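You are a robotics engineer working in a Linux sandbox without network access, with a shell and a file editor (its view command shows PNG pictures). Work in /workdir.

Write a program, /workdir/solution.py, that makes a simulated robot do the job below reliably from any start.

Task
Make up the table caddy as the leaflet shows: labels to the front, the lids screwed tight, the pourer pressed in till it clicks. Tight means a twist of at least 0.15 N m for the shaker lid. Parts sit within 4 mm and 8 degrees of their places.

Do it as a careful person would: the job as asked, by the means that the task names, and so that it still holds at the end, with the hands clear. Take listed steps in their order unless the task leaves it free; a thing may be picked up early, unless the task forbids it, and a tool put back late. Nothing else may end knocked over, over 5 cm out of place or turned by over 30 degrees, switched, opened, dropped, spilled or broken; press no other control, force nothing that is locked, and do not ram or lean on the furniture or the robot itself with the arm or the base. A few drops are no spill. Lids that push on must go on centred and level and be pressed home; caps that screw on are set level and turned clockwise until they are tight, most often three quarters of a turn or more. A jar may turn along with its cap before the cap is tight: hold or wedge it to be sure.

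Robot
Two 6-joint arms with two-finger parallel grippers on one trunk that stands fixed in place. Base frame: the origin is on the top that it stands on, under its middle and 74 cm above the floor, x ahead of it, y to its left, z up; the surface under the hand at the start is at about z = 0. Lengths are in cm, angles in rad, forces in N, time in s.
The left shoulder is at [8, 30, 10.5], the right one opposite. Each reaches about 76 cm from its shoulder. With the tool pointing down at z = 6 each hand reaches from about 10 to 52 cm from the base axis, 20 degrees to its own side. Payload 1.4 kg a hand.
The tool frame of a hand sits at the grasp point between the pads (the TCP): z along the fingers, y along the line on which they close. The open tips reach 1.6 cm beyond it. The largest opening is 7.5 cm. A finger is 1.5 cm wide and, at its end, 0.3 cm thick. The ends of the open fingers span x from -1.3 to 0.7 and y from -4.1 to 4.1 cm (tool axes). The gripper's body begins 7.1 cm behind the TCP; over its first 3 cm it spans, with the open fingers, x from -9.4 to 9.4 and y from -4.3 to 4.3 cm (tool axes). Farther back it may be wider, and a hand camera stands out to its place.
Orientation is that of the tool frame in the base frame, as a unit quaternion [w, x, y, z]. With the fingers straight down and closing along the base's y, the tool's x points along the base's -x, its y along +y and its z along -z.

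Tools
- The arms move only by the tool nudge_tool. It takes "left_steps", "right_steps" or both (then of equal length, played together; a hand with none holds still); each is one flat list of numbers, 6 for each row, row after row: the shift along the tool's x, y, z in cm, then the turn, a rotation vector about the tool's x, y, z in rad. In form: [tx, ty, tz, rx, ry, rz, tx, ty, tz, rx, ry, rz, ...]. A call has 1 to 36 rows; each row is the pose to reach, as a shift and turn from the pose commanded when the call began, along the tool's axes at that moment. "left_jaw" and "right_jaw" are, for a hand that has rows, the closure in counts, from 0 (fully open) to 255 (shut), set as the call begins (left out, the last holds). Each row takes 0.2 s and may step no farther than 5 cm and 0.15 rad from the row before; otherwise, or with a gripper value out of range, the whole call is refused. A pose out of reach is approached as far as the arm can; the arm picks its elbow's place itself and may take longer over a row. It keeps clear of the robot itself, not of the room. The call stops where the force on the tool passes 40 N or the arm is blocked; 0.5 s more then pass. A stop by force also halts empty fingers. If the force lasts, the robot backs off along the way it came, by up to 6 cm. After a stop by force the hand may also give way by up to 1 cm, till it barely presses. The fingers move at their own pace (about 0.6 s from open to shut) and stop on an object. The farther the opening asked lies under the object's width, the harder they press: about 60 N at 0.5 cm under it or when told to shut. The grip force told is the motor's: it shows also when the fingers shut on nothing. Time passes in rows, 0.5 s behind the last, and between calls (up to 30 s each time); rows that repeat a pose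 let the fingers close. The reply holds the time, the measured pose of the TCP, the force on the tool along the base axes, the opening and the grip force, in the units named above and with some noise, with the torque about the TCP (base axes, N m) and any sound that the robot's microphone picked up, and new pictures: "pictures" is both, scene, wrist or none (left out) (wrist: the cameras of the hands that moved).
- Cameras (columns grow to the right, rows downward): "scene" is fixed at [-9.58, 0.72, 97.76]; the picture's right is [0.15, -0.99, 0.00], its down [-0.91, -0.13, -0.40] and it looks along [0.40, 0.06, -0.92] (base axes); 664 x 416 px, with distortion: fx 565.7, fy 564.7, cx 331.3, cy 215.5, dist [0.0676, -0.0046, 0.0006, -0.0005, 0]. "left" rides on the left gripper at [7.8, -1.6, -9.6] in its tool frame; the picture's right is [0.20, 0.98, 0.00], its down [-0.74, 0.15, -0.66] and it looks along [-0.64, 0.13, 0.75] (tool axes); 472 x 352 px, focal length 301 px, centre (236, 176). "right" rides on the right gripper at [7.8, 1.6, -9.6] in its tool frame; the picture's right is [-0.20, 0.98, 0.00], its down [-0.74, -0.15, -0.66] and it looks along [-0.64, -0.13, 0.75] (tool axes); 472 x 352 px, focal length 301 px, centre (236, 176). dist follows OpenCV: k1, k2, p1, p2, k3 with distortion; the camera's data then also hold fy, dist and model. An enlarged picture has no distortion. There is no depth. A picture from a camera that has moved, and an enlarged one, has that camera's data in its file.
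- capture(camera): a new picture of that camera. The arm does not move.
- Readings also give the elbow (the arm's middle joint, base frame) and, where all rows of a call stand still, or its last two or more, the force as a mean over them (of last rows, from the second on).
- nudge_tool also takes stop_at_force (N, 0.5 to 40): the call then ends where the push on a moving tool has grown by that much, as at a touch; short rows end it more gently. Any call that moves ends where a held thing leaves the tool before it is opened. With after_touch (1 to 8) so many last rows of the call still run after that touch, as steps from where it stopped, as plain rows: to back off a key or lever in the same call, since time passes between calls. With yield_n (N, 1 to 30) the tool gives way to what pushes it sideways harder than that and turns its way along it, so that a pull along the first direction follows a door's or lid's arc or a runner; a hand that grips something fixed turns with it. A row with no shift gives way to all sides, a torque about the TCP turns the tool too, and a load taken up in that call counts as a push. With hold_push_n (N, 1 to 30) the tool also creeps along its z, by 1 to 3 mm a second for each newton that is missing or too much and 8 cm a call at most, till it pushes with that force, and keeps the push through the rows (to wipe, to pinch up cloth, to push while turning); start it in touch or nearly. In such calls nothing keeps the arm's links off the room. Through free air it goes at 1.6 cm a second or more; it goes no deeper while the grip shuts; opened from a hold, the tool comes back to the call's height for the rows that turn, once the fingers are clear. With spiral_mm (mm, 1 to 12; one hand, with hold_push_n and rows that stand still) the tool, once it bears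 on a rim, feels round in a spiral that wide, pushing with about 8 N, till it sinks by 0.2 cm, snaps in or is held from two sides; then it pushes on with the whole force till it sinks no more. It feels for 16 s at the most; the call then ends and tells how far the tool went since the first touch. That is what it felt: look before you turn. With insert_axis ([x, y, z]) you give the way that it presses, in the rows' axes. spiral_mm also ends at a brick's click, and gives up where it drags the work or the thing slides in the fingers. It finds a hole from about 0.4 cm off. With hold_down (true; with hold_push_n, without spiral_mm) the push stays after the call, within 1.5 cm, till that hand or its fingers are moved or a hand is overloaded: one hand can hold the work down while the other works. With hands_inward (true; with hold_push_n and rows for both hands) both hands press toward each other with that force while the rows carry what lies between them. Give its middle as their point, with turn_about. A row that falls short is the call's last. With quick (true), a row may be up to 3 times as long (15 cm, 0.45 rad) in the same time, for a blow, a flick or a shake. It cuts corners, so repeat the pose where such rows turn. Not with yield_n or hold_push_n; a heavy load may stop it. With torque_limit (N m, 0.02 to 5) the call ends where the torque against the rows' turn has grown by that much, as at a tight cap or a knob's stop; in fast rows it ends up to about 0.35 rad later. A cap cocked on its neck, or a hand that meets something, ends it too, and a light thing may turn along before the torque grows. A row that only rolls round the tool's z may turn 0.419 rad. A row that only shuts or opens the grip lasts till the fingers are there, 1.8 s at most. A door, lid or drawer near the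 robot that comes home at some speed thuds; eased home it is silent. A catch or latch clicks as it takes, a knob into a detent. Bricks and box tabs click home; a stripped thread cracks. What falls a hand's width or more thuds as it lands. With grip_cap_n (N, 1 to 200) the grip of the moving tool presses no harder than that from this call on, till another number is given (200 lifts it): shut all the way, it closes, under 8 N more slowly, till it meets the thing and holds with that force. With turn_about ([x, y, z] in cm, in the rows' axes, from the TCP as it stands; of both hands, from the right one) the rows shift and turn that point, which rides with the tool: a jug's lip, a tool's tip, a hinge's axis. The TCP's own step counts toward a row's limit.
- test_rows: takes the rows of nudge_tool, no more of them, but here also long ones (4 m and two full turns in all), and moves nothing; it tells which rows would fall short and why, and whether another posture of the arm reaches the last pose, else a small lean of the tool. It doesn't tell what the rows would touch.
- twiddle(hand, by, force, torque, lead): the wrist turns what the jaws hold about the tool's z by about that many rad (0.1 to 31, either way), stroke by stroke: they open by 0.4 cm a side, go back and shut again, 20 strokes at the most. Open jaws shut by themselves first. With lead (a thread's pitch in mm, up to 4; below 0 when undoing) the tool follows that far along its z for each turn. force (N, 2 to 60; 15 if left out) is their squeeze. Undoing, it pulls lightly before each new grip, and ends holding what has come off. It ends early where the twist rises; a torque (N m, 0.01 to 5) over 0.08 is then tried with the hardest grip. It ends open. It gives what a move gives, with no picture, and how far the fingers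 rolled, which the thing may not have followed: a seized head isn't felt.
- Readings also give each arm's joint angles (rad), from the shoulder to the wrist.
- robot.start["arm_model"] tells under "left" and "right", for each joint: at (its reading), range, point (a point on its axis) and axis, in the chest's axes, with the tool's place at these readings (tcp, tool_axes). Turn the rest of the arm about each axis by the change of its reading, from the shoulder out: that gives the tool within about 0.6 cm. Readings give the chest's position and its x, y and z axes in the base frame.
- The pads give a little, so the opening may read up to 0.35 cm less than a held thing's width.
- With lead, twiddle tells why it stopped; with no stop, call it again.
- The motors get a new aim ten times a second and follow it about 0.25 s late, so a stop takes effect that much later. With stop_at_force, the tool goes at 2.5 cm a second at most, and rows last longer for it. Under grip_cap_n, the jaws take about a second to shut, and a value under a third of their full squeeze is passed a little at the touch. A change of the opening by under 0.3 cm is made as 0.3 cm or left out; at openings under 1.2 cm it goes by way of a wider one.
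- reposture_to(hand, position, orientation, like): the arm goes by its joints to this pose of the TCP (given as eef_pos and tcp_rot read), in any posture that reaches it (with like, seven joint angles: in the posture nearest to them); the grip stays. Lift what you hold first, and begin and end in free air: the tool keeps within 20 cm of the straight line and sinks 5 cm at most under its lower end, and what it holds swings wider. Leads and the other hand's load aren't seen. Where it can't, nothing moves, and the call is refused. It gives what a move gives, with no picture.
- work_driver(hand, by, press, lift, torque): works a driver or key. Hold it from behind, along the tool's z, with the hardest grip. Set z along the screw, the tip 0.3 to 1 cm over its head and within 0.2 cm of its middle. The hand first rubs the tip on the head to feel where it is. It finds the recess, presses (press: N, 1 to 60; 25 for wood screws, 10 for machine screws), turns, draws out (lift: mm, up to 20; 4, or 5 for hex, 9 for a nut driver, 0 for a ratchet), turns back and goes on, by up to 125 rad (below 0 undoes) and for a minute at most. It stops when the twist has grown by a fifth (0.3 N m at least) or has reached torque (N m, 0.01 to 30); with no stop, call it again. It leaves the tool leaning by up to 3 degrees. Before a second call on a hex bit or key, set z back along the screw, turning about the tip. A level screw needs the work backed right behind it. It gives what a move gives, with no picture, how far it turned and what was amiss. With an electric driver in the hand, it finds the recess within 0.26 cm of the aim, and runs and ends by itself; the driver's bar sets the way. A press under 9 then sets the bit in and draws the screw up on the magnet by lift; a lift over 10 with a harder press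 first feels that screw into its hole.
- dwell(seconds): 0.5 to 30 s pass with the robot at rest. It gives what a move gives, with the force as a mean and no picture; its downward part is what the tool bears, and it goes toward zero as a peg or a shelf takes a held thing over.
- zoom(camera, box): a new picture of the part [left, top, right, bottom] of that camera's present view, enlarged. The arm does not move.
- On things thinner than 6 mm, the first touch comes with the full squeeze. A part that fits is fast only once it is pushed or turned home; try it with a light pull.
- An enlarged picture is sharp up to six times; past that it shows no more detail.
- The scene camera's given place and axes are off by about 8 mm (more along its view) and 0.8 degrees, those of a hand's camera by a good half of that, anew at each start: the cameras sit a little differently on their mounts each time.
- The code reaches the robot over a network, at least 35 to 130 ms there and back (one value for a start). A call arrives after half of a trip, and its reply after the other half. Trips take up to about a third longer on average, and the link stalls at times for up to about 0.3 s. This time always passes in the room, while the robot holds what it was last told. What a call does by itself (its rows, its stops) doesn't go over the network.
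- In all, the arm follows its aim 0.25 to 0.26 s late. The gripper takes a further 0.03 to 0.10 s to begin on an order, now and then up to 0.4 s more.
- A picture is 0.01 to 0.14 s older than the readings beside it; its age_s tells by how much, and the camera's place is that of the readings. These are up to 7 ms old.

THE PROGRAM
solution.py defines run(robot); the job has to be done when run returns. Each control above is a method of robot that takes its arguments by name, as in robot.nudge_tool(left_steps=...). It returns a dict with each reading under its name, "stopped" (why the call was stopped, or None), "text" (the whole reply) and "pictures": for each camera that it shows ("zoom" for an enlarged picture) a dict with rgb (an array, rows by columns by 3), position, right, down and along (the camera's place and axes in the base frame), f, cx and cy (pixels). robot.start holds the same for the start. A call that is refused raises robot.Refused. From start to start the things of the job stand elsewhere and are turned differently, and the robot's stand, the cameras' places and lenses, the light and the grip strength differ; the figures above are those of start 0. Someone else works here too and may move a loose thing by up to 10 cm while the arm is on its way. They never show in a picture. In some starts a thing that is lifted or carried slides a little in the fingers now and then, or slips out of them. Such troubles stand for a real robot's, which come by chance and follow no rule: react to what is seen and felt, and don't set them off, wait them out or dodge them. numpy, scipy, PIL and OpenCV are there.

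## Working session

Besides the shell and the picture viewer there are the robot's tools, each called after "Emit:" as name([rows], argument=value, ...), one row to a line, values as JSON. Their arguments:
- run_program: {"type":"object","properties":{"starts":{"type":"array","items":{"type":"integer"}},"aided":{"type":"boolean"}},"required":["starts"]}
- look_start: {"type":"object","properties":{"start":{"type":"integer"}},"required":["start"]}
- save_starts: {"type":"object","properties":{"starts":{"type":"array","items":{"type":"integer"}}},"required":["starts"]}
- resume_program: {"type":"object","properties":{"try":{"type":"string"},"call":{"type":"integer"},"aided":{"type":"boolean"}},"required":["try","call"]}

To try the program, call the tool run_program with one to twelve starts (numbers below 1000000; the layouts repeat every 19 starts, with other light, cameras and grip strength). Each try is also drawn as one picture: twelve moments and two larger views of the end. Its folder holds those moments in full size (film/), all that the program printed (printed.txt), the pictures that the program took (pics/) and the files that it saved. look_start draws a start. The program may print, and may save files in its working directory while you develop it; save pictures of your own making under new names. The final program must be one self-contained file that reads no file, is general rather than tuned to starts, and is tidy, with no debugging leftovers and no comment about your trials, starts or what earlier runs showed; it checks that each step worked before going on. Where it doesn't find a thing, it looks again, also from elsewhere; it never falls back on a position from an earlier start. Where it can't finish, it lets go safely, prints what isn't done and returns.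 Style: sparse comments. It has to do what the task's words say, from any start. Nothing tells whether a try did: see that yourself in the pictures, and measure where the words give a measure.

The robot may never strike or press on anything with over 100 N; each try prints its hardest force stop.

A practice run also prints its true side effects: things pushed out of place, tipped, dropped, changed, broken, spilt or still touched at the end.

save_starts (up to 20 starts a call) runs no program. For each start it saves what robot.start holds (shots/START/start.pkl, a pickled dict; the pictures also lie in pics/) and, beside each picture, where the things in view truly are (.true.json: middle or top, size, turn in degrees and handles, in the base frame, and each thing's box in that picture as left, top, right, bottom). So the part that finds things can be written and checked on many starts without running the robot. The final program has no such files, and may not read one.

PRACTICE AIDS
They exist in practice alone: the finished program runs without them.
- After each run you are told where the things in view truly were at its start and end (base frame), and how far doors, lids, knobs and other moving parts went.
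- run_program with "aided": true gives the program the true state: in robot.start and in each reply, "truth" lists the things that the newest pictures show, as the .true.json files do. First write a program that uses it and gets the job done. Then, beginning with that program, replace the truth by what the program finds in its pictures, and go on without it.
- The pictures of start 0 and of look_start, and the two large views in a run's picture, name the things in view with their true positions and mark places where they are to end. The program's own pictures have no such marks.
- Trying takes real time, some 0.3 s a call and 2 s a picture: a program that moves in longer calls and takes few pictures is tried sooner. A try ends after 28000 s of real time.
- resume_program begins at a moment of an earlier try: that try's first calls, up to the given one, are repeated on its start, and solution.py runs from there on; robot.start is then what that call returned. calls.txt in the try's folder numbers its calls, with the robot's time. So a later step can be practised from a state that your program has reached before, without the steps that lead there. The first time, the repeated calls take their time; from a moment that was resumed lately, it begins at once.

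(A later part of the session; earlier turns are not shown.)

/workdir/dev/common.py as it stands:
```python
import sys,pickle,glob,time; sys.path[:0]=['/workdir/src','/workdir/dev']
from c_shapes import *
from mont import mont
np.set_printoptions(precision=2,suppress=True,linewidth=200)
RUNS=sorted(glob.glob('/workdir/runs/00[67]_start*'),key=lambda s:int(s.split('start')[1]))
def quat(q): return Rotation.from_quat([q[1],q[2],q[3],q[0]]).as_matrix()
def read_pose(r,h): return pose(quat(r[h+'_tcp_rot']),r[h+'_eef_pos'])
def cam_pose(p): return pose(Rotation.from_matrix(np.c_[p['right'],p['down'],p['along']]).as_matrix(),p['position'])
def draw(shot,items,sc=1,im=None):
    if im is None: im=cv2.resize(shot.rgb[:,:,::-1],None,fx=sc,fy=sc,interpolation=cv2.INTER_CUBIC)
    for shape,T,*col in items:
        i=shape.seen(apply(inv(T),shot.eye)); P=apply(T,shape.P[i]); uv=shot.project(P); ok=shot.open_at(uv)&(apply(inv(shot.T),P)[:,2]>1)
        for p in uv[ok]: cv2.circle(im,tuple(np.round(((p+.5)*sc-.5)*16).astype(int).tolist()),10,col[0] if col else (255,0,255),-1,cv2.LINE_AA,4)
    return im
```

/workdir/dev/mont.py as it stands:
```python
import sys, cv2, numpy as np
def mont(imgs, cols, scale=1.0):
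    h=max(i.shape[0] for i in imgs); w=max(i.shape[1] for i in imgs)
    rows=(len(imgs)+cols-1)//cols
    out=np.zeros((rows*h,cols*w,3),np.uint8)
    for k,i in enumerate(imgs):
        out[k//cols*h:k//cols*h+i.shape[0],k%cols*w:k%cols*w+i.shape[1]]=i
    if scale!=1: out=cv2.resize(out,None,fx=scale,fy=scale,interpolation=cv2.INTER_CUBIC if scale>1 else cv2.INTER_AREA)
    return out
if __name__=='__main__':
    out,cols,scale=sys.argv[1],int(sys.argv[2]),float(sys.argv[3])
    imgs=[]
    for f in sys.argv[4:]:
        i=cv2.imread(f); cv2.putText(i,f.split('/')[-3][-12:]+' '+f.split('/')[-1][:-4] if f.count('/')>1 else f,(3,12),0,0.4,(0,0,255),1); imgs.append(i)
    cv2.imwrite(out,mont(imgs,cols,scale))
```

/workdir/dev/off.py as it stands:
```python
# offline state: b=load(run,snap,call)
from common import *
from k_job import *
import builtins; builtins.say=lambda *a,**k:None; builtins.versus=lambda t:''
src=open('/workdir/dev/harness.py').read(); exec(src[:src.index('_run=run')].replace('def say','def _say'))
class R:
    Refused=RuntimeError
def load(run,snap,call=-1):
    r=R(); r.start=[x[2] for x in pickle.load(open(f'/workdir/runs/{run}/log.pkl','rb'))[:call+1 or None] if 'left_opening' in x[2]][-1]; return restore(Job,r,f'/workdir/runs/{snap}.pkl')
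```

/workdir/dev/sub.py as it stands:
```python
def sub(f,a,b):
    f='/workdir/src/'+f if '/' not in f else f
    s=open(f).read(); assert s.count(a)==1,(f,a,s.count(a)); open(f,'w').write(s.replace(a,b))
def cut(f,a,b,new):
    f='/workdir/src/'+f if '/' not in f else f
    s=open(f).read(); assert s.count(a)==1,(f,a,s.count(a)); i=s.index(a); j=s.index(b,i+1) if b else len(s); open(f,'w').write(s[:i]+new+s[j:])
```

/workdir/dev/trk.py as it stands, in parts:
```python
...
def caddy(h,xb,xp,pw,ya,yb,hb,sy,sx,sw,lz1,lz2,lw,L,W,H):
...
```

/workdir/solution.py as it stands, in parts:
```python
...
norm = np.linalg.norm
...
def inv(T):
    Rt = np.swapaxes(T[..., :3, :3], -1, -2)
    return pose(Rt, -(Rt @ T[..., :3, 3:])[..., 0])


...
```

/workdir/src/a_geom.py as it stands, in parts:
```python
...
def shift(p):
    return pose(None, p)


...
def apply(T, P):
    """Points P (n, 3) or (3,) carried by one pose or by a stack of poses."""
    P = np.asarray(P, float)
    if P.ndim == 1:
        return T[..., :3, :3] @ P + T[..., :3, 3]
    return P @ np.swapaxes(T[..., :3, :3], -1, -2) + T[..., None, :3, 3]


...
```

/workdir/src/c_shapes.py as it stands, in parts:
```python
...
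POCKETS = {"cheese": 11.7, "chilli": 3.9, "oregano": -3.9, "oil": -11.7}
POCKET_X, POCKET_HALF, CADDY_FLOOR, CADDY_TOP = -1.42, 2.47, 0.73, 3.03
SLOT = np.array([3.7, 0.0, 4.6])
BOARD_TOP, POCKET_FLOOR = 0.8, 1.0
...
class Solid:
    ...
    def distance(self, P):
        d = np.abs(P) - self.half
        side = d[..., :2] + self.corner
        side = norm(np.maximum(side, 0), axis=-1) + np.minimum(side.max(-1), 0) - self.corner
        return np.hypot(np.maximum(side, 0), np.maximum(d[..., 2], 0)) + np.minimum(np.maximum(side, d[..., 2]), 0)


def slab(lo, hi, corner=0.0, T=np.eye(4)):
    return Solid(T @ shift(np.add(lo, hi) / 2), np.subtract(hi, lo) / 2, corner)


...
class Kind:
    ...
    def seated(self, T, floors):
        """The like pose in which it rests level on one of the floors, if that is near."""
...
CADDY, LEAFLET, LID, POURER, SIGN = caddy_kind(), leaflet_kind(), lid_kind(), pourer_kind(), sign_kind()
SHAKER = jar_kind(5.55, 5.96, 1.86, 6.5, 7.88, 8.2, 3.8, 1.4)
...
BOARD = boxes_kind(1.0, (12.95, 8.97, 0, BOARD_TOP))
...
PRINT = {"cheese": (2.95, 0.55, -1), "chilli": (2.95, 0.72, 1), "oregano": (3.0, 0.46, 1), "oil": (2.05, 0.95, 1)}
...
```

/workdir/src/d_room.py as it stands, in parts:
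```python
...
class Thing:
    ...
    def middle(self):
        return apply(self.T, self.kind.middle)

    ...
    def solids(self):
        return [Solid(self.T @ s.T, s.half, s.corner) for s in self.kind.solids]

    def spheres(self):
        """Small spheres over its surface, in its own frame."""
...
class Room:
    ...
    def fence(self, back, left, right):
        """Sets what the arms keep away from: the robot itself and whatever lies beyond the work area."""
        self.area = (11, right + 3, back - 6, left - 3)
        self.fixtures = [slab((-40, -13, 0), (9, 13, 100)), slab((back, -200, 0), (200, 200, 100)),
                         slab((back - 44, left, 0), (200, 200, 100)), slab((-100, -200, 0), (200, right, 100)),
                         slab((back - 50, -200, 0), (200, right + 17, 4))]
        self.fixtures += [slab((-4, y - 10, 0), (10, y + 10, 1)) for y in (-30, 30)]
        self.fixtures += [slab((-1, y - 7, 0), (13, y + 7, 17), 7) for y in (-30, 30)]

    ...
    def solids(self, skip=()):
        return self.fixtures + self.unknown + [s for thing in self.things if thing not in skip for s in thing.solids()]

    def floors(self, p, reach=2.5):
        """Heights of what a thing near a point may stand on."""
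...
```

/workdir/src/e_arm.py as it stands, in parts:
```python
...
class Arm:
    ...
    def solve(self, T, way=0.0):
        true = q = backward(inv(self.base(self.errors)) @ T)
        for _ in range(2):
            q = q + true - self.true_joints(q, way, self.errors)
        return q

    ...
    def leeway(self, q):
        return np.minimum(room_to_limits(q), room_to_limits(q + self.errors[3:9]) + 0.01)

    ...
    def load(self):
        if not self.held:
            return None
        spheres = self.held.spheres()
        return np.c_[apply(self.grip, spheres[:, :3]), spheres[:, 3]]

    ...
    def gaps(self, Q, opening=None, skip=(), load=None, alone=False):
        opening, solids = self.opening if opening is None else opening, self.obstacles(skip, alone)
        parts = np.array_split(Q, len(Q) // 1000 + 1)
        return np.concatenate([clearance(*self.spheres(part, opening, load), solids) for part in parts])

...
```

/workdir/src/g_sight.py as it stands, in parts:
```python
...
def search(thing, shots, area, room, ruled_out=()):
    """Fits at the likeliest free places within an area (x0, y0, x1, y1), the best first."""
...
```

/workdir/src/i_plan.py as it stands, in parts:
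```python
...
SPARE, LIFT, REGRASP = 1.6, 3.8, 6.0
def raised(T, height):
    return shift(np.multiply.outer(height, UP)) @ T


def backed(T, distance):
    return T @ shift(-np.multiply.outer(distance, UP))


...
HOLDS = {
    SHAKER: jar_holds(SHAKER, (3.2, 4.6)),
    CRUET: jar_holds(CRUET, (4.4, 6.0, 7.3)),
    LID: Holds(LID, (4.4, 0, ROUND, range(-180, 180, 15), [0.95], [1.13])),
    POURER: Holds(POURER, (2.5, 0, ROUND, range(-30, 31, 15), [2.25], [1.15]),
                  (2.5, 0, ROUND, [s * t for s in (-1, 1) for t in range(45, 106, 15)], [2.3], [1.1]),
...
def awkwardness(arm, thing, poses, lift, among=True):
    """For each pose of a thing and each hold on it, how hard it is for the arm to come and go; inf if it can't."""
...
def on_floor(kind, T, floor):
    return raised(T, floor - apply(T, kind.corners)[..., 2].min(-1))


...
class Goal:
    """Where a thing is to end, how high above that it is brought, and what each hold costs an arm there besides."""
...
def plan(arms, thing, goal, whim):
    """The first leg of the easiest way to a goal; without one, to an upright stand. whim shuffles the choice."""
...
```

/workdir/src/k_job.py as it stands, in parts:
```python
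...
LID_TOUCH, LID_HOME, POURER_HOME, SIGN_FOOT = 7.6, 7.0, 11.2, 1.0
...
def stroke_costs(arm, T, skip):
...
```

Emit:
run_program(starts=[2], aided=true)

```text
start 2: the program ran to its end; ended at 56 s after 364 calls; force stops 0; side effects: none; picture: runs/033_start2/film.png
truly, at the start (base frame, cm): cheese shaker middle [37.6, 54.3, 4.9], turned -8.0 degrees; chilli shaker middle [46.7, 45.5, 4.9], turned -147.0 degrees; oregano shaker middle [42.6, -2.7, 4.9], turned -22.0 degrees; oil cruet middle [43.3, -16.9, 7.1], turned 156.0 degrees; table number sign middle [33.7, -10.0, 8.4], turned -88.0 degrees; shaker lid middle [31.8, 38.8, 1.7], turned -123.0 degrees; shaker lid middle [30.7, 50.2, 1.7], turned -90.0 degrees; shaker lid middle [26.1, -5.8, 1.7], turned -88.0 degrees; oil pourer middle [26.9, -14.8, 4.1], turned -88.0 degrees; napkin middle [36.2, -37.1, 1.6], its own corners [[40.2, -40.3, 0.1], [35.0, -46.2, 1.6], [25.8, -34.1, 0.1], [46.0, -24.5, 0.1]], 34% lying open; sign rest middle [33.7, -10.0, 2.6], turned -88.0 degrees; grey parts board middle [34.2, -10.0, 1.1], turned -88.0 degrees; white parts board middle [36.7, 46.0, 0.4], turned -90.0 degrees
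truly, at the end (base frame, cm): cheese shaker middle [37.6, 54.3, 4.9], turned -8.0 degrees; chilli shaker middle [46.7, 45.5, 4.9], turned -147.0 degrees; oregano shaker middle [42.6, -2.7, 4.9], turned -22.0 degrees; oil cruet middle [43.3, -16.9, 7.1], turned 156.0 degrees; table number sign middle [33.7, -10.0, 8.4], turned -88.0 degrees; shaker lid middle [31.8, 38.8, 1.7], turned -123.0 degrees; shaker lid middle [30.7, 50.2, 1.7], turned -90.0 degrees; shaker lid middle [26.1, -5.8, 1.7], turned -88.0 degrees; napkin middle [36.2, -37.1, 1.6], its own corners [[40.2, -40.3, 0.1], [35.0, -46.2, 1.6], [25.8, -34.1, 0.1], [46.0, -24.5, 0.1]], 34% lying open; white parts board middle [36.7, 46.0, 0.4], turned -90.0 degrees; table caddy middle [37.7, 18.0, 2.5], turned -90.0 degrees
right hand would fall short: row 13, 24, 25, 26, 27, 28 (row 13: the arm can't take that pose from this posture; short by 7.8 cm and 4.643 rad; no clear posture reaches the last pose from here)
right hand would fall short: row 13, 14, 15 (row 13: the arm would meet the other arm; short by 3.9 cm and 0.035 rad; another posture of the arm reaches the last pose)
every row is in reach
every row is in reach
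left hand would fall short: row 12, 13, 14, 15, 27, 28 (row 12: the arm would meet the robot's body; short by 0.6 cm and 0.017 rad; no clear posture reaches the last pose from here)
every row is in reach
every row is in reach
left hand would fall short: row 13 (row 13: joint 4 at its end (1 is at the shoulder); short by 3.6 cm and 3.962 rad; another posture of the arm reaches the last pose)
calls 365 cpu 3 MB 165
```

```bash
cd /workdir && export OMP_NUM_THREADS=1 && cat > dev/y2.py <<'E'
import sys,re; sys.path.insert(0,'/workdir/dev')
from common import *
from k_job import *
np.set_printoptions(precision=1,suppress=True,linewidth=200)
D=pickle.load(open('runs/033_start2/probe.pkl','rb'))
import collections
rows=[]
for side,target,q,g,txt,Q in D:
    m=re.search(r'short: row ([\d, ]+)',txt); bad=[int(x) for x in m.group(1).replace(' ','').split(',') if x] if m else []
    why=re.search(r'\(row \d+: ([^;]*);',txt); why=why.group(1)[:30] if why else ''
    last=28 in bad; clear='no clear posture' in txt
    rows.append((side,tuple(target),g,last,clear,why,q))
for key in sorted(set(r[:2] for r in rows)):
    print(key)
    for lo in np.arange(-3.5,2.5,.5):
        s=[r for r in rows if r[:2]==key and lo<=r[2]<lo+.5]
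        print('  gap',lo,len(s),'last bad',sum(r[3] for r in s),'noclear',sum(r[4] for r in s),dict(collections.Counter(r[5] for r in s if r[3])))
E
python dev/y2.py
```

```text
('left', (0, 0))
  gap -3.5 8 last bad 0 noclear 0 {}
  gap -3.0 10 last bad 0 noclear 0 {}
  gap -2.5 5 last bad 0 noclear 0 {}
  gap -2.0 3 last bad 0 noclear 0 {}
  gap -1.5 5 last bad 0 noclear 0 {}
  gap -1.0 3 last bad 0 noclear 0 {}
  gap -0.5 5 last bad 0 noclear 0 {}
  gap 0.0 4 last bad 0 noclear 0 {}
  gap 0.5 4 last bad 0 noclear 0 {}
  gap 1.0 2 last bad 0 noclear 0 {}
  gap 1.5 0 last bad 0 noclear 0 {}
  gap 2.0 1 last bad 0 noclear 0 {}
('left', (6, 30))
  gap -3.5 12 last bad 11 noclear 11 {"the arm would meet the robot's": 10, 'joint 4 at its end (1 is at th': 1}
  gap -3.0 17 last bad 13 noclear 13 {'joint 6 at its end (1 is at th': 1, "the arm would meet the robot's": 12}
  gap -2.5 9 last bad 5 noclear 5 {'joint 4 at its end (1 is at th': 1, "the arm would meet the robot's": 4}
  gap -2.0 13 last bad 9 noclear 9 {"the arm would meet the robot's": 9}
  gap -1.5 15 last bad 5 noclear 5 {"the arm would meet the robot's": 5}
  gap -1.0 16 last bad 9 noclear 9 {"the arm would meet the robot's": 9}
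  gap -0.5 14 last bad 0 noclear 0 {}
  gap 0.0 7 last bad 1 noclear 1 {"the arm would meet the robot's": 1}
  gap 0.5 12 last bad 0 noclear 0 {}
  gap 1.0 5 last bad 0 noclear 0 {}
  gap 1.5 6 last bad 0 noclear 0 {}
  gap 2.0 4 last bad 0 noclear 0 {}
('right', (0, 0))
  gap -3.5 6 last bad 0 noclear 0 {}
  gap -3.0 8 last bad 0 noclear 0 {}
  gap -2.5 14 last bad 0 noclear 0 {}
  gap -2.0 6 last bad 0 noclear 0 {}
  gap -1.5 2 last bad 0 noclear 0 {}
  gap -1.0 4 last bad 0 noclear 0 {}
  gap -0.5 1 last bad 0 noclear 0 {}
  gap 0.0 2 last bad 0 noclear 0 {}
  gap 0.5 4 last bad 0 noclear 0 {}
  gap 1.0 1 last bad 0 noclear 0 {}
  gap 1.5 2 last bad 0 noclear 0 {}
  gap 2.0 0 last bad 0 noclear 0 {}
('right', (6, 30))
  gap -3.5 23 last bad 11 noclear 11 {'the arm would meet the other a': 10, 'joint 4 at its end (1 is at th': 1}
  gap -3.0 12 last bad 5 noclear 5 {"the arm would meet the robot's": 2, 'the arm would meet the other a': 3}
  gap -2.5 17 last bad 9 noclear 9 {'joint 4 at its end (1 is at th': 1, "the arm would meet the robot's": 3, "the arm can't take that pose f": 1, 'the arm would meet the other a': 4}
  gap -2.0 17 last bad 8 noclear 8 {'the arm would meet the other a': 1, "the arm can't take that pose f": 2, 'joint 4 at its end (1 is at th': 1, "the arm would meet the robot's": 4}
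  gap -1.5 17 last bad 6 noclear 7 {"the arm can't take that pose f": 1, "the arm would meet the robot's": 3, 'the arm would meet the other a': 2}
  gap -1.0 10 last bad 3 noclear 3 {'joint 4 at its end (1 is at th': 2, "the arm can't take that pose f": 1}
  gap -0.5 10 last bad 2 noclear 2 {'joint 4 at its end (1 is at th': 1, "the arm can't take that pose f": 1}
  gap 0.0 7 last bad 0 noclear 0 {}
  gap 0.5 4 last bad 0 noclear 0 {}
  gap 1.0 6 last bad 0 noclear 0 {}
  gap 1.5 5 last bad 1 noclear 1 {"the arm would meet the robot's": 1}
  gap 2.0 2 last bad 0 noclear 0 {}
```

```bash
cd /workdir && export OMP_NUM_THREADS=1 && cat dev/jumps.py; for p in 02 03; do python dev/jumps.py $p 2>&1 | grep -v "^runs.*:$" | cut -c1-150; done | head -90
```

```text
# jumps.py RUNPREFIX : things whose truth jumped while no hand was near
import pickle,sys,glob,numpy as np
for pat in sys.argv[1:]:
 for d in sorted(glob.glob(f'/workdir/runs/{pat}*')):
  try: L=pickle.load(open(d+'/log.pkl','rb'))
  except Exception: continue
  last={}; out=[]; hands=None; near={}
  for i,(n,k,r) in enumerate(L):
    if 'left_eef_pos' in r: hands=np.array([r['left_eef_pos'],r['right_eef_pos']])
    if 'left the tool' in str(r.get('stopped')): out.append(f'{i} SLIP')
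    ts=[t for t in r.get('truth') or [] if 'size' in t]
    for key,(c,j) in last.items():
        if np.linalg.norm(hands-c,axis=1).min()<6.5: near[key]=i
    for t in ts:
        c=np.array(t['centre']); key=t['name']
        if 'lid' in key:
            ks=[k for k in last if k.startswith('lid')]
            near_k=[k for k in ks if np.linalg.norm(last[k][0]-c)<1.0]
            if near_k: key=near_k[0]
            elif len(ks)<3: key='lid%d'%len(ks)
            else:
                free=[k for k in ks if not any(np.linalg.norm(last[k][0]-u['centre'])<1.0 for u in ts if 'lid' in u['name'])]
                key=min(free or ks,key=lambda k:np.linalg.norm(last[k][0]-c)-20*(near.get(k,-9)>=last[k][1]))
        if key in last and np.linalg.norm(last[key][0]-c)>1.0 and near.get(key,-9)<last[key][1] and np.linalg.norm(hands-c,axis=1).min()>6.5:
            out.append(f'{last[key][1]}-{i} {key} {last[key][0]}->{c} hand {np.linalg.norm(hands-last[key][0],axis=1).min():.0f}')
        last[key]=(c,i)
  print(d.split('/')[-1],len(L),'; '.join(out[:8]))
020_start4 69 
021_start4 96 
022_start20 640 
022_start21 952 
023_start20 714 122-123 chilli shaker [39.9 33.2  4.9]->[35.8 29.3  4.9] hand 12
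023_start22 657 221-222 lid1 [25.7 40.2  1.7]->[34.5 37.7  1.7] hand 10
023_start24 709 
023_start26 633 
024_start21 631 85 SLIP; 519 SLIP; 521-522 lid1 [36.2 21.8  8.9]->[37.5 22.1  9.2] hand 13; 523-524 lid2 [36.4 14.   8.9]->[36.5 12.8  9.2] hand 14; 5
024_start24 800 
024_start30 687 
024_start31 702 
025_start21 33 
026_start21 38 
027_start25 927 
027_start27 678 
027_start29 888 71-72 cheese shaker [37.8 25.3  4.9]->[45.4 28.9  4.9] hand 13
027_start32 809 73-74 cheese shaker [47.4 42.   4.9]->[44.2 49.   4.9] hand 15
027_start34 626 
028_start28 719 
028_start33 554 
028_start35 808 
028_start36 736 
029_start33 948 260-261 oregano shaker [24.  12.   4.1]->[28.9 20.1  4.1] hand 7
029_start37 728 
029_start38 607 
029_start42 655 82 SLIP
030_start43 762 660-661 chilli shaker [36.2  2.8  5.9]->[38.2 -2.1  8.2] hand 10; 665-666 chilli shaker [37.5 -1.7  8. ]->[35.2  3.8  6.1] hand 12; 66
030_start44 1943 779-780 chilli shaker [32.4  1.8  5.6]->[32.1 -0.9  6.6] hand 11; 803-804 table number sign [ 31.1 -29.4   8.4]->[ 22.4 -30.6   5.1] 
030_start45 1291 
030_start46 1220 
031_start44 831 637 SLIP
031_start47 864 
031_start48 719 
031_start49 573 
031_start50 1166 113-114 cheese shaker [22.  14.   2.3]->[18.4 18.1  2.3] hand 8; 114-115 cheese shaker [18.4 18.1  2.3]->[17.6 19.   2.3] hand 9; 115
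031_start51 814 
032_start49 743 
032_start52 426 193-194 chilli shaker [23.9 21.9  4.1]->[14.4 24.2  4.1] hand 10
032_start53 725 
032_start54 668 
032_start55 771 
032_start56 780 497-498 oil cruet [24.1 12.7  2.3]->[26.9 17.6  2.3] hand 9
033_start2 365 
```

```bash
cd /workdir && cat dev/pg.py | head -60; ls dev; cat dev/common.py | head -60
```

```text
# pregrasp correction against what the first hold picture shows
import re,glob,numpy as np,collections
np.set_printoptions(precision=2,suppress=True,linewidth=200)
D=collections.defaultdict(list)
for f in sorted(glob.glob('/workdir/runs/0[23][0-9]*/lines.txt')):
    if int(f.split('/')[-2][:3])<27: continue
    pre=None
    for l in open(f):
        m=re.search(r' leg (BAD )?(\w+) .* t(\d+)/.* tilt (\S+) w(\S+)',l)
        if m: tilt=float(m[4]); lying=int(m[3])>30; w=m[5]
        m=re.search(r'pregrasp \S+ \S+ \S+ \[(.*?)\] #\d+ (BAD )?(\w+) d\[(.*?)\]',l)
        if m: pre=(m[3],np.array(m[1].split(),float),np.array(m[4].split(),float))
        m=re.search(r' hold \S+ \S+ \S+ \[(.*?)\] #\d+ (BAD )?(\w+) d\[(.*?)\]',l)
        if m and pre and pre[0]==m[3]:
            h=np.array(m[1].split(),float)
            if not lying and abs(tilt)<=30: D[pre[0] if pre[0] in('lid','pourer','sign') else 'jar'].append([pre[1][2],pre[2][2],*h[:3],tilt])
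            pre=None
for k,v in D.items():
    A=np.array(v); A=A[np.abs(A[:,:5]).max(1)<.8]; print(k,len(A),'mean',A.mean(0),'sd',A.std(0),'slope',np.polyfit(A[:,0],A[:,4],1),'min holdz',np.sort(A[:,4])[:4],'max',np.sort(A[:,4])[-3:])
print(np.array(D['pourer']))
bias.py
bias2.py
build.py
c1.py
c10.py
c2.py
c3.py
c4.py
c5.py
c6.py
c7.py
c8.py
c9.py
calls.py
col1.py
col2.py
col3.py
col4.py
common.py
data.py
exp1_body.py
exp2.py
exp2_body.py
fake.py
fin.py
flip.py
gather.py
h1.py
h2.py
h3.py
harness.py
inject.py
joints.py
jumps.py
kin.py
kin2.py
kp.py
lag.py
lag2.py
lay.py
loud0.py
loud1.py
ls.py
m1.py
m2.py
m3.py
m4.py
m5.py
m6.py
m7.py
mem.py
mer.py
mont.py
moved.py
ms.py
off.py
ov.py
p1.py
p10.py
p2.py
p3.py
p4.py
p5.py
p6.py
p7.py
p8.py
p9.py
pg.py
pl.py
rep.py
s1.py
s2.py
see.py
show.py
sub.py
surv.py
t1.py
t2.py
t3.py
t4.py
t5.py
t6.py
t7.py
tr.py
trk.py
x1.py
x2.py
x3.py
x4.py
x5.py
x6.py
x9.py
xlib.py
y1.py
y2.py
import sys,pickle,glob,time; sys.path[:0]=['/workdir/src','/workdir/dev']
from c_shapes import *
from mont import mont
np.set_printoptions(precision=2,suppress=True,linewidth=200)
RUNS=sorted(glob.glob('/workdir/runs/00[67]_start*'),key=lambda s:int(s.split('start')[1]))
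def quat(q): return Rotation.from_quat([q[1],q[2],q[3],q[0]]).as_matrix()
def read_pose(r,h): return pose(quat(r[h+'_tcp_rot']),r[h+'_eef_pos'])
def cam_pose(p): return pose(Rotation.from_matrix(np.c_[p['right'],p['down'],p['along']]).as_matrix(),p['position'])
def draw(shot,items,sc=1,im=None):
    if im is None: im=cv2.resize(shot.rgb[:,:,::-1],None,fx=sc,fy=sc,interpolation=cv2.INTER_CUBIC)
    for shape,T,*col in items:
        i=shape.seen(apply(inv(T),shot.eye)); P=apply(T,shape.P[i]); uv=shot.project(P); ok=shot.open_at(uv)&(apply(inv(shot.T),P)[:,2]>1)
        for p in uv[ok]: cv2.circle(im,tuple(np.round(((p+.5)*sc-.5)*16).astype(int).tolist()),10,col[0] if col else (255,0,255),-1,cv2.LINE_AA,4)
    return im
```

```bash
cd /workdir && python dev/mont.py v/a.png 3 0.75 shots/0/pics/000_scene.png shots/3/pics/000_scene.png shots/5/pics/000_scene.png shots/8/pics/000_scene.png shots/11/pics/000_scene.png shots/16/pics/000_scene.png; ls runs/0[23]*/snap_wake.pkl | wc -l; for f in runs/0[23]*/snap_wake.pkl; do s=${f#*start}; s=${s%%/*}; echo -n "$((s%19)):${f:5:3} "; done
```

```text
40
1:022 2:022 1:023 3:023 5:023 7:023 2:024 5:024 11:024 12:024 6:027 8:027 9:027 10:027 13:027 15:027 9:028 14:028 16:028 17:028 14:029 18:029 0:029 4:029 5:030 6:030 7:030 8:030 6:031 9:031 10:031 11:031 12:031 13:031 11:032 14:032 15:032 16:032 17:032 18:032 
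```

View /workdir/v/a.png

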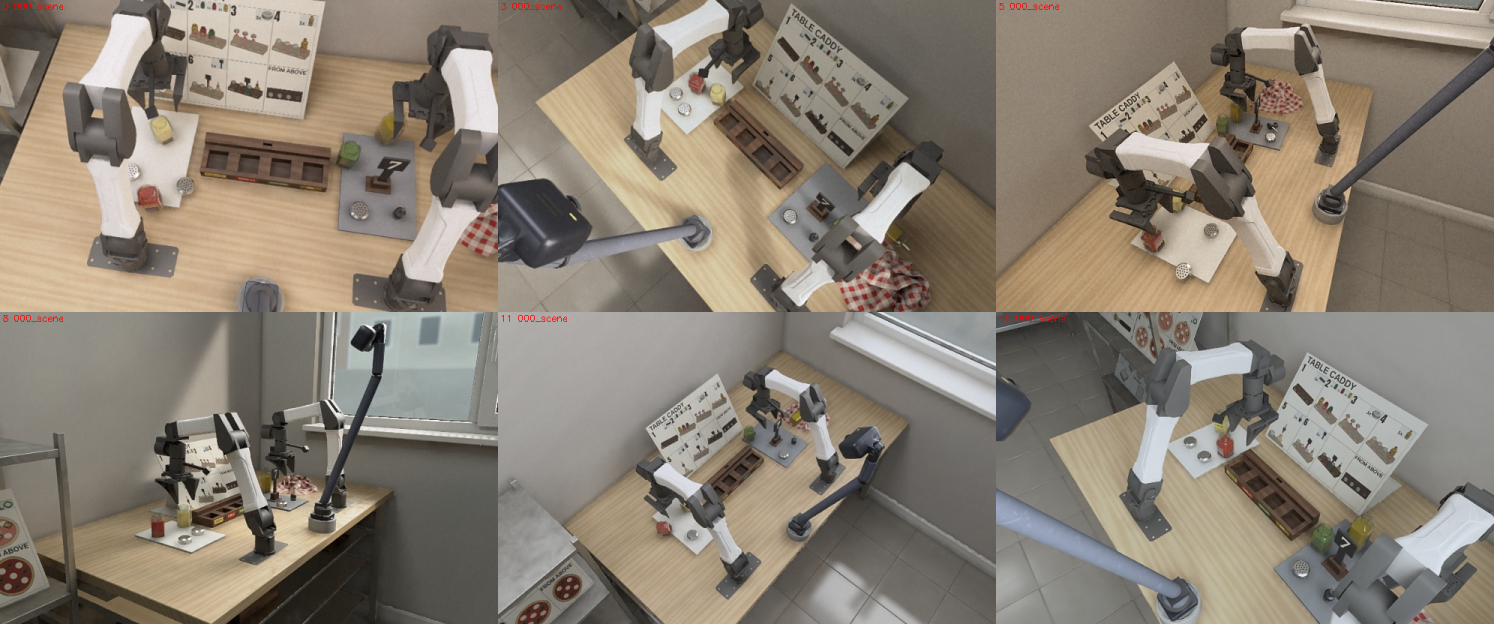

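```bash
cd /workdir && export OMP_NUM_THREADS=1 && cat > dev/cov.py <<'E'
# cov.py PART NPARTS N [seed]: planner coverage after a loose thing has been shifted by 5..10 cm
import sys; sys.path.insert(0,'/workdir/dev')
from off import *
part,nparts,N=map(int,sys.argv[1:4]); seed=int(sys.argv[4]) if len(sys.argv)>4 else 0
runs={}
for f in sorted(glob.glob('/workdir/runs/0[23]*/snap_wake.pkl')):
    r=f.split('/')[-2]; runs[int(r.split('start')[1])%19]=r
def steps(b):
    C=b.caddy.T; R=b.room; J=[R[n] for n in('cheese','chilli','oregano')]
    for j in J: T=C@shift((POCKET_X,POCKETS[j.name],POCKET_FLOOR)); yield j,Goal(T,3.0),T
    lids=[t for t in R.things if t.kind is LID]
    for j in J:
        s=raised(j.T,LID_TOUCH); lid=min(lids,key=lambda l:norm(l.middle-s[:3,3])); lids.remove(lid)
        yield lid,Goal(s,1.4,lambda arm:stroke_costs(arm,s,(j,lid))),raised(j.T,LID_HOME)
    j=R['oil']; T=C@shift((POCKET_X,POCKETS['oil'],POCKET_FLOOR)); yield j,Goal(T,3.0),T
    H=HOLDS[POURER]; T=raised(j.T,POURER_HOME); yield R['pourer'],Goal(T,2.3,lambda arm:np.where(H.usual,4.0*(np.abs(H.tilt)>30),np.inf)),T
    T=C@shift((*SLOT[:2],SIGN_FOOT)); yield R['sign'],Goal(T,SLOT[2]-SIGN_FOOT+.9),T
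def moved(b,th,T0,rng):
    sp=th.spheres()
    for _ in range(200):
        a=rng.uniform(0,6.283); T=shift(rng.uniform(5,10)*np.array([np.cos(a),np.sin(a),0]))@T0
        fl=b.room.floors(apply(T,th.kind.middle))
        if len(fl)>1 or fl[0]>.9: continue
        if th.kind.seated(on_floor(th.kind,T,0),[0]) is None: return None
        T=on_floor(th.kind,T,fl[0]); P=apply(T,sp[:,:3])
        S=[s for t in b.room.things if t is not th and t.kind is not BOARD for s in t.solids()]+[slab((1,y-5,0),(11,y+5,17),5) for y in(-30,30)]+[slab((-5,-5,0),(5,5,9),5)]
        if min((s.distance(apply(inv(s.T),P))-sp[:,3]).min() for s in S)>1.0: return T
if __name__=='__main__':
  for lay in sorted(runs)[part::nparts]:
    run=runs[lay]; n=pickle.load(open(f'/workdir/runs/{run}/snap_wake.pkl','rb'))['n']; b=load(run,run+'/snap_wake',n); rng=np.random.default_rng(lay+100*seed)
    for th,goal,end in steps(b):
        T0=th.T; th.faced=th.name in PRINT or th.faced; starts=[('home',T0)]
        try:
            leg=plan(b.arms,th,goal,0)
            if not leg.final: starts.append(('rest',leg.end))
            print(lay,th.name,'base',T0[:3,3].round(),'%.1f'%leg.cost,flush=True)
        except Trouble as e: print(lay,th.name,'base',T0[:3,3].round(),'FAIL',flush=True)
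        for tag,S in starts if th.name not in('sign',) and not(th.name=='pourer' and T0[2,2]>.9) else []:
            for k in range(N):
                T=moved(b,th,S,rng)
                if T is None: continue
                th.T=T; t=time.time()
                try: leg=plan(b.arms,th,goal,0); res='%.1f'%leg.cost
                except Trouble: res='FAIL'
                nh=[int(np.isfinite(awkwardness(a,th,T[None],LIFT)).sum()) for a in b.arms]
                print(lay,th.name,tag,th.middle.round(),'up %.1f'%T[2,2],'caddy',b.caddy.T[:2,3].round(),nh,res,flush=True)
        th.T=end
E
(timeout 560 python dev/cov.py 0 2 3 > v/cov0.txt 2>&1 &) ; timeout 560 python dev/cov.py 1 2 3 > v/cov1.txt 2>&1; cat v/cov[01].txt | grep -vc base; grep -h FAIL v/cov[01].txt; tail -n 2 v/cov[01].txt
```

```text
330
0 chilli home [12. 23.  4.] up 1.0 caddy [33.  3.] [0, 0] FAIL
0 lid home [ 17. -27.   1.] up 1.0 caddy [33.  3.] [0, 0] FAIL
0 lid home [17. 34.  1.] up 1.0 caddy [33.  3.] [0, 0] FAIL
4 lid home [16. 30.  1.] up 1.0 caddy [33.  8.] [0, 0] FAIL
4 lid home [ 15. -12.   1.] up 1.0 caddy [33.  8.] [0, 0] FAIL
10 lid base [ 26. -19.   0.] FAIL
12 lid home [23. 30.  1.] up 1.0 caddy [38.  3.] [0, 0] FAIL
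1 oil home [ 66. -30.   2.] up -0.0 caddy [38. -2.] [0, 0] FAIL
3 oil rest [11. -1.  6.] up 1.0 caddy [33.  8.] [0, 0] FAIL
5 lid home [ 21. -30.   1.] up 1.0 caddy [38. -2.] [0, 0] FAIL
9 chilli home [65. 39.  2.] up 0.0 caddy [38.  8.] [0, 0] FAIL
9 lid base [ 28. -13.   0.] FAIL
11 lid home [22. 22.  1.] up 1.0 caddy [38. -2.] [0, 0] FAIL
==> v/cov0.txt <==
14 oregano rest [27. 21.  4.] up 1.0 caddy [38. 18.] [82, 20] 1.1
14 oregano rest [21.  7.  4.] up 1.0 caddy [38. 18.] [62, 51] 2.8

==> v/cov1.txt <==
13 lid home [23. 44.  1.] up 1.0 caddy [38. 18.] [5, 0] 4.3
13 lid base [27. -4.  1.] 3.3
```

```bash
cd /workdir && export OMP_NUM_THREADS=1 && cat > dev/y3.py <<'E'
import sys; sys.path.insert(0,'/workdir/dev'); sys.argv=['',0,1,1]
from cov import *
def why(lay,name,x,y,z=0):
    run=runs[lay]; n=pickle.load(open(f'/workdir/runs/{run}/snap_wake.pkl','rb'))['n']; b=load(run,run+'/snap_wake',n)
    for th,goal,end in steps(b):
        if th.name==name: break
        th.T=end
    print([(t.name,t.T[:3,3].round(1),t.T[2,2].round(3)) for t in b.room.things if t.kind in(LID,BOARD)])
    th.T=shift((x,y,z)); H=HOLDS[th.kind]; arm=b.arms[int(y<0)]
    for g in range(len(H.G)):
        T=th.T@H.G[g]
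        if T[2,2]>-.9 or g%5: continue
        st=np.array([T,backed(T,H.standoff[g]),raised(T,LIFT)]); Q=arm.solve(st)
        print(g,H.tilt[g],arm.leeway(Q),arm.gaps(np.nan_to_num(Q),6,(th,),alone=True))
why(12,'lid',23,30); why(4,'lid',15,-12)
E
python dev/y3.py
```

```text
[('board', array([36.4, 31. , -0.1]), np.float64(1.0)), ('board', array([ 36. , -23.9,  -0.1]), np.float64(1.0)), ('lid', array([ 29.2, -20.9,   0.6]), np.float64(1.0)), ('lid', array([30.6, 26.9,  0.8]), np.float64(1.0)), ('lid', array([30.6, 35.2,  0.8]), np.float64(1.0))]
35 -15.0 [0.44 0.51 0.57] [-1.18 -1.59 -1.18]
60 0.0 [0.59 0.47 0.42] [-0.29  2.21  2.75]
85 15.0 [0.45 0.34 0.29] [-0.44  1.97  3.36]
155 -15.0 [0.43 0.39 0.34] [-0.43  1.99  3.37]
180 0.0 [0.44 0.42 0.36] [-0.29  2.21  3.51]
205 15.0 [0.37 0.45 0.4 ] [-0.45  1.97  2.03]
275 -15.0 [-0.88 -0.89 -0.88] [-0.44  1.98  1.35]
300 0.0 [-1.12 -1.12 -1.12] [-0.28 -0.2  -0.2 ]
325 15.0 [-0.61 -0.58 -0.61] [-2.77 -3.41 -2.77]
395 -15.0 [-0.09 -0.12 -0.09] [-0.43  1.99  2.17]
420 0.0 [0.46 0.42 0.36] [-0.28  2.22  3.52]
445 15.0 [0.54 0.43 0.37] [-0.44  1.97  3.36]
515 -15.0 [0.46 0.53 0.51] [-0.43  1.12  1.15]
540 0.0 [0.59 0.47 0.42] [-0.29  0.02  0.02]
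565 15.0 [0.41 0.31 0.26] [-0.45  1.97  2.49]
[('board', array([31.7, 35.9, -0. ]), np.float64(1.0)), ('board', array([ 29.3, -21. ,  -0.1]), np.float64(1.0)), ('lid', array([25.7, 40.1,  0.7]), np.float64(1.0)), ('lid', array([ 19.9, -17.6,   0.7]), np.float64(1.0)), ('lid', array([26.1, 29.8,  0.7]), np.float64(1.0))]
35 -15.0 [0.55 0.61 0.58] [-1.94 -1.77 -1.94]
60 0.0 [0.63 0.53 0.47] [-0.42 -0.42 -0.42]
85 15.0 [0.43 0.33 0.28] [-0.43 -0.32 -0.35]
155 -15.0 [0.53 0.59 0.64] [-0.42  0.3   0.3 ]
180 0.0 [0.63 0.52 0.47] [-1.87 -1.87 -1.87]
205 15.0 [0.5  0.39 0.34] [-4.4  -4.72 -4.4 ]
275 -15.0 [0.2  0.17 0.2 ] [-1.68 -1.06 -1.68]
300 0.0 [0.17 0.17 0.17] [-4.3 -4.3 -4.3]
325 15.0 [0.12 0.16 0.12] [-6.03 -6.9  -6.03]
395 -15.0 [-1.09 -1.1  -1.09] [-0.87 -0.66 -0.87]
420 0.0 [-0.88 -0.88 -0.88] [-0.27 -0.14 -0.14]
445 15.0 [-0.39 -0.35 -0.39] [-0.43 -0.12  0.42]
515 -15.0 [0.09 0.06 0.09] [-2.93 -3.39 -2.93]
540 0.0 [0.59 0.5  0.45] [-2.71 -2.71 -2.71]
565 15.0 [0.57 0.46 0.41] [-1.49 -1.92 -0.9 ]
```

```bash
cd /workdir && export OMP_NUM_THREADS=1 && python - <<'E'
import sys; sys.path.insert(0,'dev')
from sub import *
sub('src/d_room.py','self.area = (11, right + 3','self.area = (8, right + 3')
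sub('src/d_room.py','slab((-40, -13, 0), (9, 13, 100))','slab((-40, -7, 0), (6, 7, 100))')
sub('dev/cov.py',"if t is not th and t.kind is not BOARD for","if t is not th and (t.kind is not BOARD or fl[0]==0) for")
sub('dev/cov.py',"""                try: leg=plan(b.arms,th,goal,0); res='%.1f'%leg.cost
                except Trouble: res='FAIL'
                nh=[int(np.isfinite(awkwardness(a,th,T[None],LIFT)).sum()) for a in b.arms]
""","""                nh=[int(np.isfinite(awkwardness(a,th,T[None],LIFT)).sum()) for a in b.arms]; res='-'
                try:
                    if sum(nh)<8: leg=plan(b.arms,th,goal,0); res='%.1f'%leg.cost
                except Trouble: res='FAIL'
""")
sub('dev/cov.py',"T0=th.T; th.faced","th.T=T0=th.T if (S:=th.kind.seated(th.T,b.room.floors(th.middle))) is None else S; th.faced")
E
(timeout 570 python dev/cov.py 0 2 12 > v/cov0.txt 2>&1 &) ; timeout 570 python dev/cov.py 1 2 12 > v/cov1.txt 2>&1; cat v/cov[01].txt | grep -vc base; grep -h FAIL v/cov[01].txt; tail -n 1 v/cov[01].txt
```

```text
1539
4 lid home [ 12. -22.   1.] up 1.0 caddy [33.  8.] [0, 0] FAIL
6 lid home [ 14. -28.   1.] up 1.0 caddy [33. -2.] [0, 0] FAIL
6 lid home [ 14. -26.   1.] up 1.0 caddy [33. -2.] [0, 0] FAIL
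10 lid base [ 26. -19.   0.] FAIL
12 cheese home [64. 35.  2.] up -0.0 caddy [38.  3.] [0, 0] FAIL
14 cheese home [57. 43.  4.] up 1.0 caddy [38. 18.] [0, 0] FAIL
14 cheese home [58. 44.  4.] up 1.0 caddy [38. 18.] [0, 0] FAIL
14 cheese home [57. 43.  4.] up 1.0 caddy [38. 18.] [0, 0] FAIL
1 oil home [ 67. -30.   2.] up 0.0 caddy [38. -2.] [0, 0] FAIL
3 lid home [14. 32.  1.] up 1.0 caddy [33.  8.] [0, 0] FAIL
9 chilli home [64. 35.  2.] up 0.0 caddy [38.  8.] [0, 0] FAIL
9 lid base [ 28. -13.   0.] FAIL
==> v/cov0.txt <==
16 lid home [36. 42.  2.] up 1.0 caddy [38. 13.] [75, 0] -

==> v/cov1.txt <==
15 pourer base [ 27. -41.   2.] 10.2
```

```bash
cd /workdir && export OMP_NUM_THREADS=1 && cat > dev/y1.py <<'E'
import sys; sys.path.insert(0,'/workdir/dev')
from off import *
b=load('032_start52','032_start52/snap_trouble238',237)
th=b.room['chilli']; H=HOLDS[SHAKER]
for arm in b.arms:
    out=[]
    for g in range(len(H.G)):
        T=th.T@H.G[g]
        if T[2,2]>.2: continue
        st=np.array([T,backed(T,H.standoff[g]),raised(T,LIFT)]); Q=arm.solve(st)
        lw=arm.leeway(Q); gp=arm.gaps(np.nan_to_num(Q),min(H.width[g]+1.6,7.5),(th,),alone=True)
        out.append((min(lw.min()*5,gp.min()),g,H.width[g],H.tilt[g],T[:3,2],lw,gp,Q[0]))
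    for o in sorted(out,key=lambda o:-o[0])[:9]: print(arm.side,*o[1:])
E
python dev/y1.py
```

```text
left 45 4.6 45.0 [ 0.13  0.7  -0.71] [ 0.16 -0.04 -0.  ] [-0.2   0.81 -0.2 ] [-1.23  0.28  0.74 -0.21  0.42 -0.4 ]
left 109 4.6 30.0 [-0.49  0.09 -0.87] [ 0.15 -0.05 -0.01] [0.45 3.96 1.47] [-0.35  0.19  0.63 -0.2  -0.04  0.14]
left 43 4.6 30.0 [ 0.09  0.49 -0.87] [0.17 0.01 0.  ] [-0.24  0.94 -0.18] [-1.15 -0.02  0.79 -0.22  0.34 -0.55]
left 108 4.6 30.0 [-0.49  0.09 -0.87] [ 0.18 -0.05  0.02] [0.12 4.   1.07] [-0.36  0.2   0.66 -0.23 -0.04  0.14]
left 315 5.9 30.0 [-0.28  0.41 -0.87] [ 0.1  -0.02 -0.06] [-0.22  2.75  1.55] [-0.75  0.15  0.61 -0.15  0.16 -0.2 ]
left 47 4.6 45.0 [ 0.13  0.7  -0.71] [ 0.1  -0.06 -0.06] [-0.2  0.9 -0.2] [-1.23  0.24  0.72 -0.15  0.42 -0.4 ]
left 111 4.6 30.0 [-0.49  0.09 -0.87] [ 0.09 -0.06 -0.06] [0.9  3.46 1.47] [-0.35  0.16  0.6  -0.14 -0.04  0.14]
left 110 4.6 30.0 [-0.49  0.09 -0.87] [ 0.12 -0.07 -0.03] [0.3  3.56 1.07] [-0.36  0.16  0.63 -0.17 -0.04  0.14]
left 316 5.9 45.0 [-0.4   0.58 -0.71] [ 0.07 -0.09 -0.08] [-0.02  2.8   0.95] [-0.77  0.43  0.56 -0.12  0.19 -0.15]
right 427 5.9 -60.0 [-0.49  0.71 -0.5 ] [0.69 0.66 0.69] [0.69 2.19 1.51] [ 1.26  0.62 -0.01 -1.47  0.75  0.64]
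right 426 5.9 -60.0 [-0.49  0.71 -0.5 ] [0.7  0.66 0.7 ] [0.29 2.04 0.82] [ 1.27  0.64 -0.02 -1.48  0.75  0.63]
right 429 5.9 -45.0 [-0.4   0.58 -0.71] [0.85 0.86 0.73] [-0.01  2.44  0.55] [ 1.32  0.73 -0.3  -1.05  0.56  0.74]
right 431 5.9 -45.0 [-0.4   0.58 -0.71] [0.81 0.83 0.68] [-0.01  2.26  0.78] [ 1.32  0.72 -0.34 -1.    0.56  0.74]
right 428 5.9 -45.0 [-0.4   0.58 -0.71] [0.84 0.86 0.73] [-0.56  2.59 -0.24] [ 1.33  0.75 -0.31 -1.07  0.55  0.74]
right 430 5.9 -45.0 [-0.4   0.58 -0.71] [0.8  0.84 0.68] [-0.56  2.43  0.18] [ 1.33  0.74 -0.35 -1.02  0.55  0.74]
right 425 5.9 -60.0 [-0.49  0.71 -0.5 ] [0.69 0.66 0.69] [-0.71  0.79  1.51] [ 1.26  0.64  0.02 -1.51  0.75  0.64]
right 153 4.6 -60.0 [ 0.16  0.85 -0.5 ] [0.74 0.73 0.74] [-0.75 -0.08 -0.37] [ 1.46  0.49  0.32 -1.92 -0.07  0.02]
right 155 4.6 -60.0 [ 0.16  0.85 -0.5 ] [0.74 0.73 0.74] [-0.75 -0.1  -0.31] [ 1.46  0.46  0.3  -1.87 -0.07  0.02]
```

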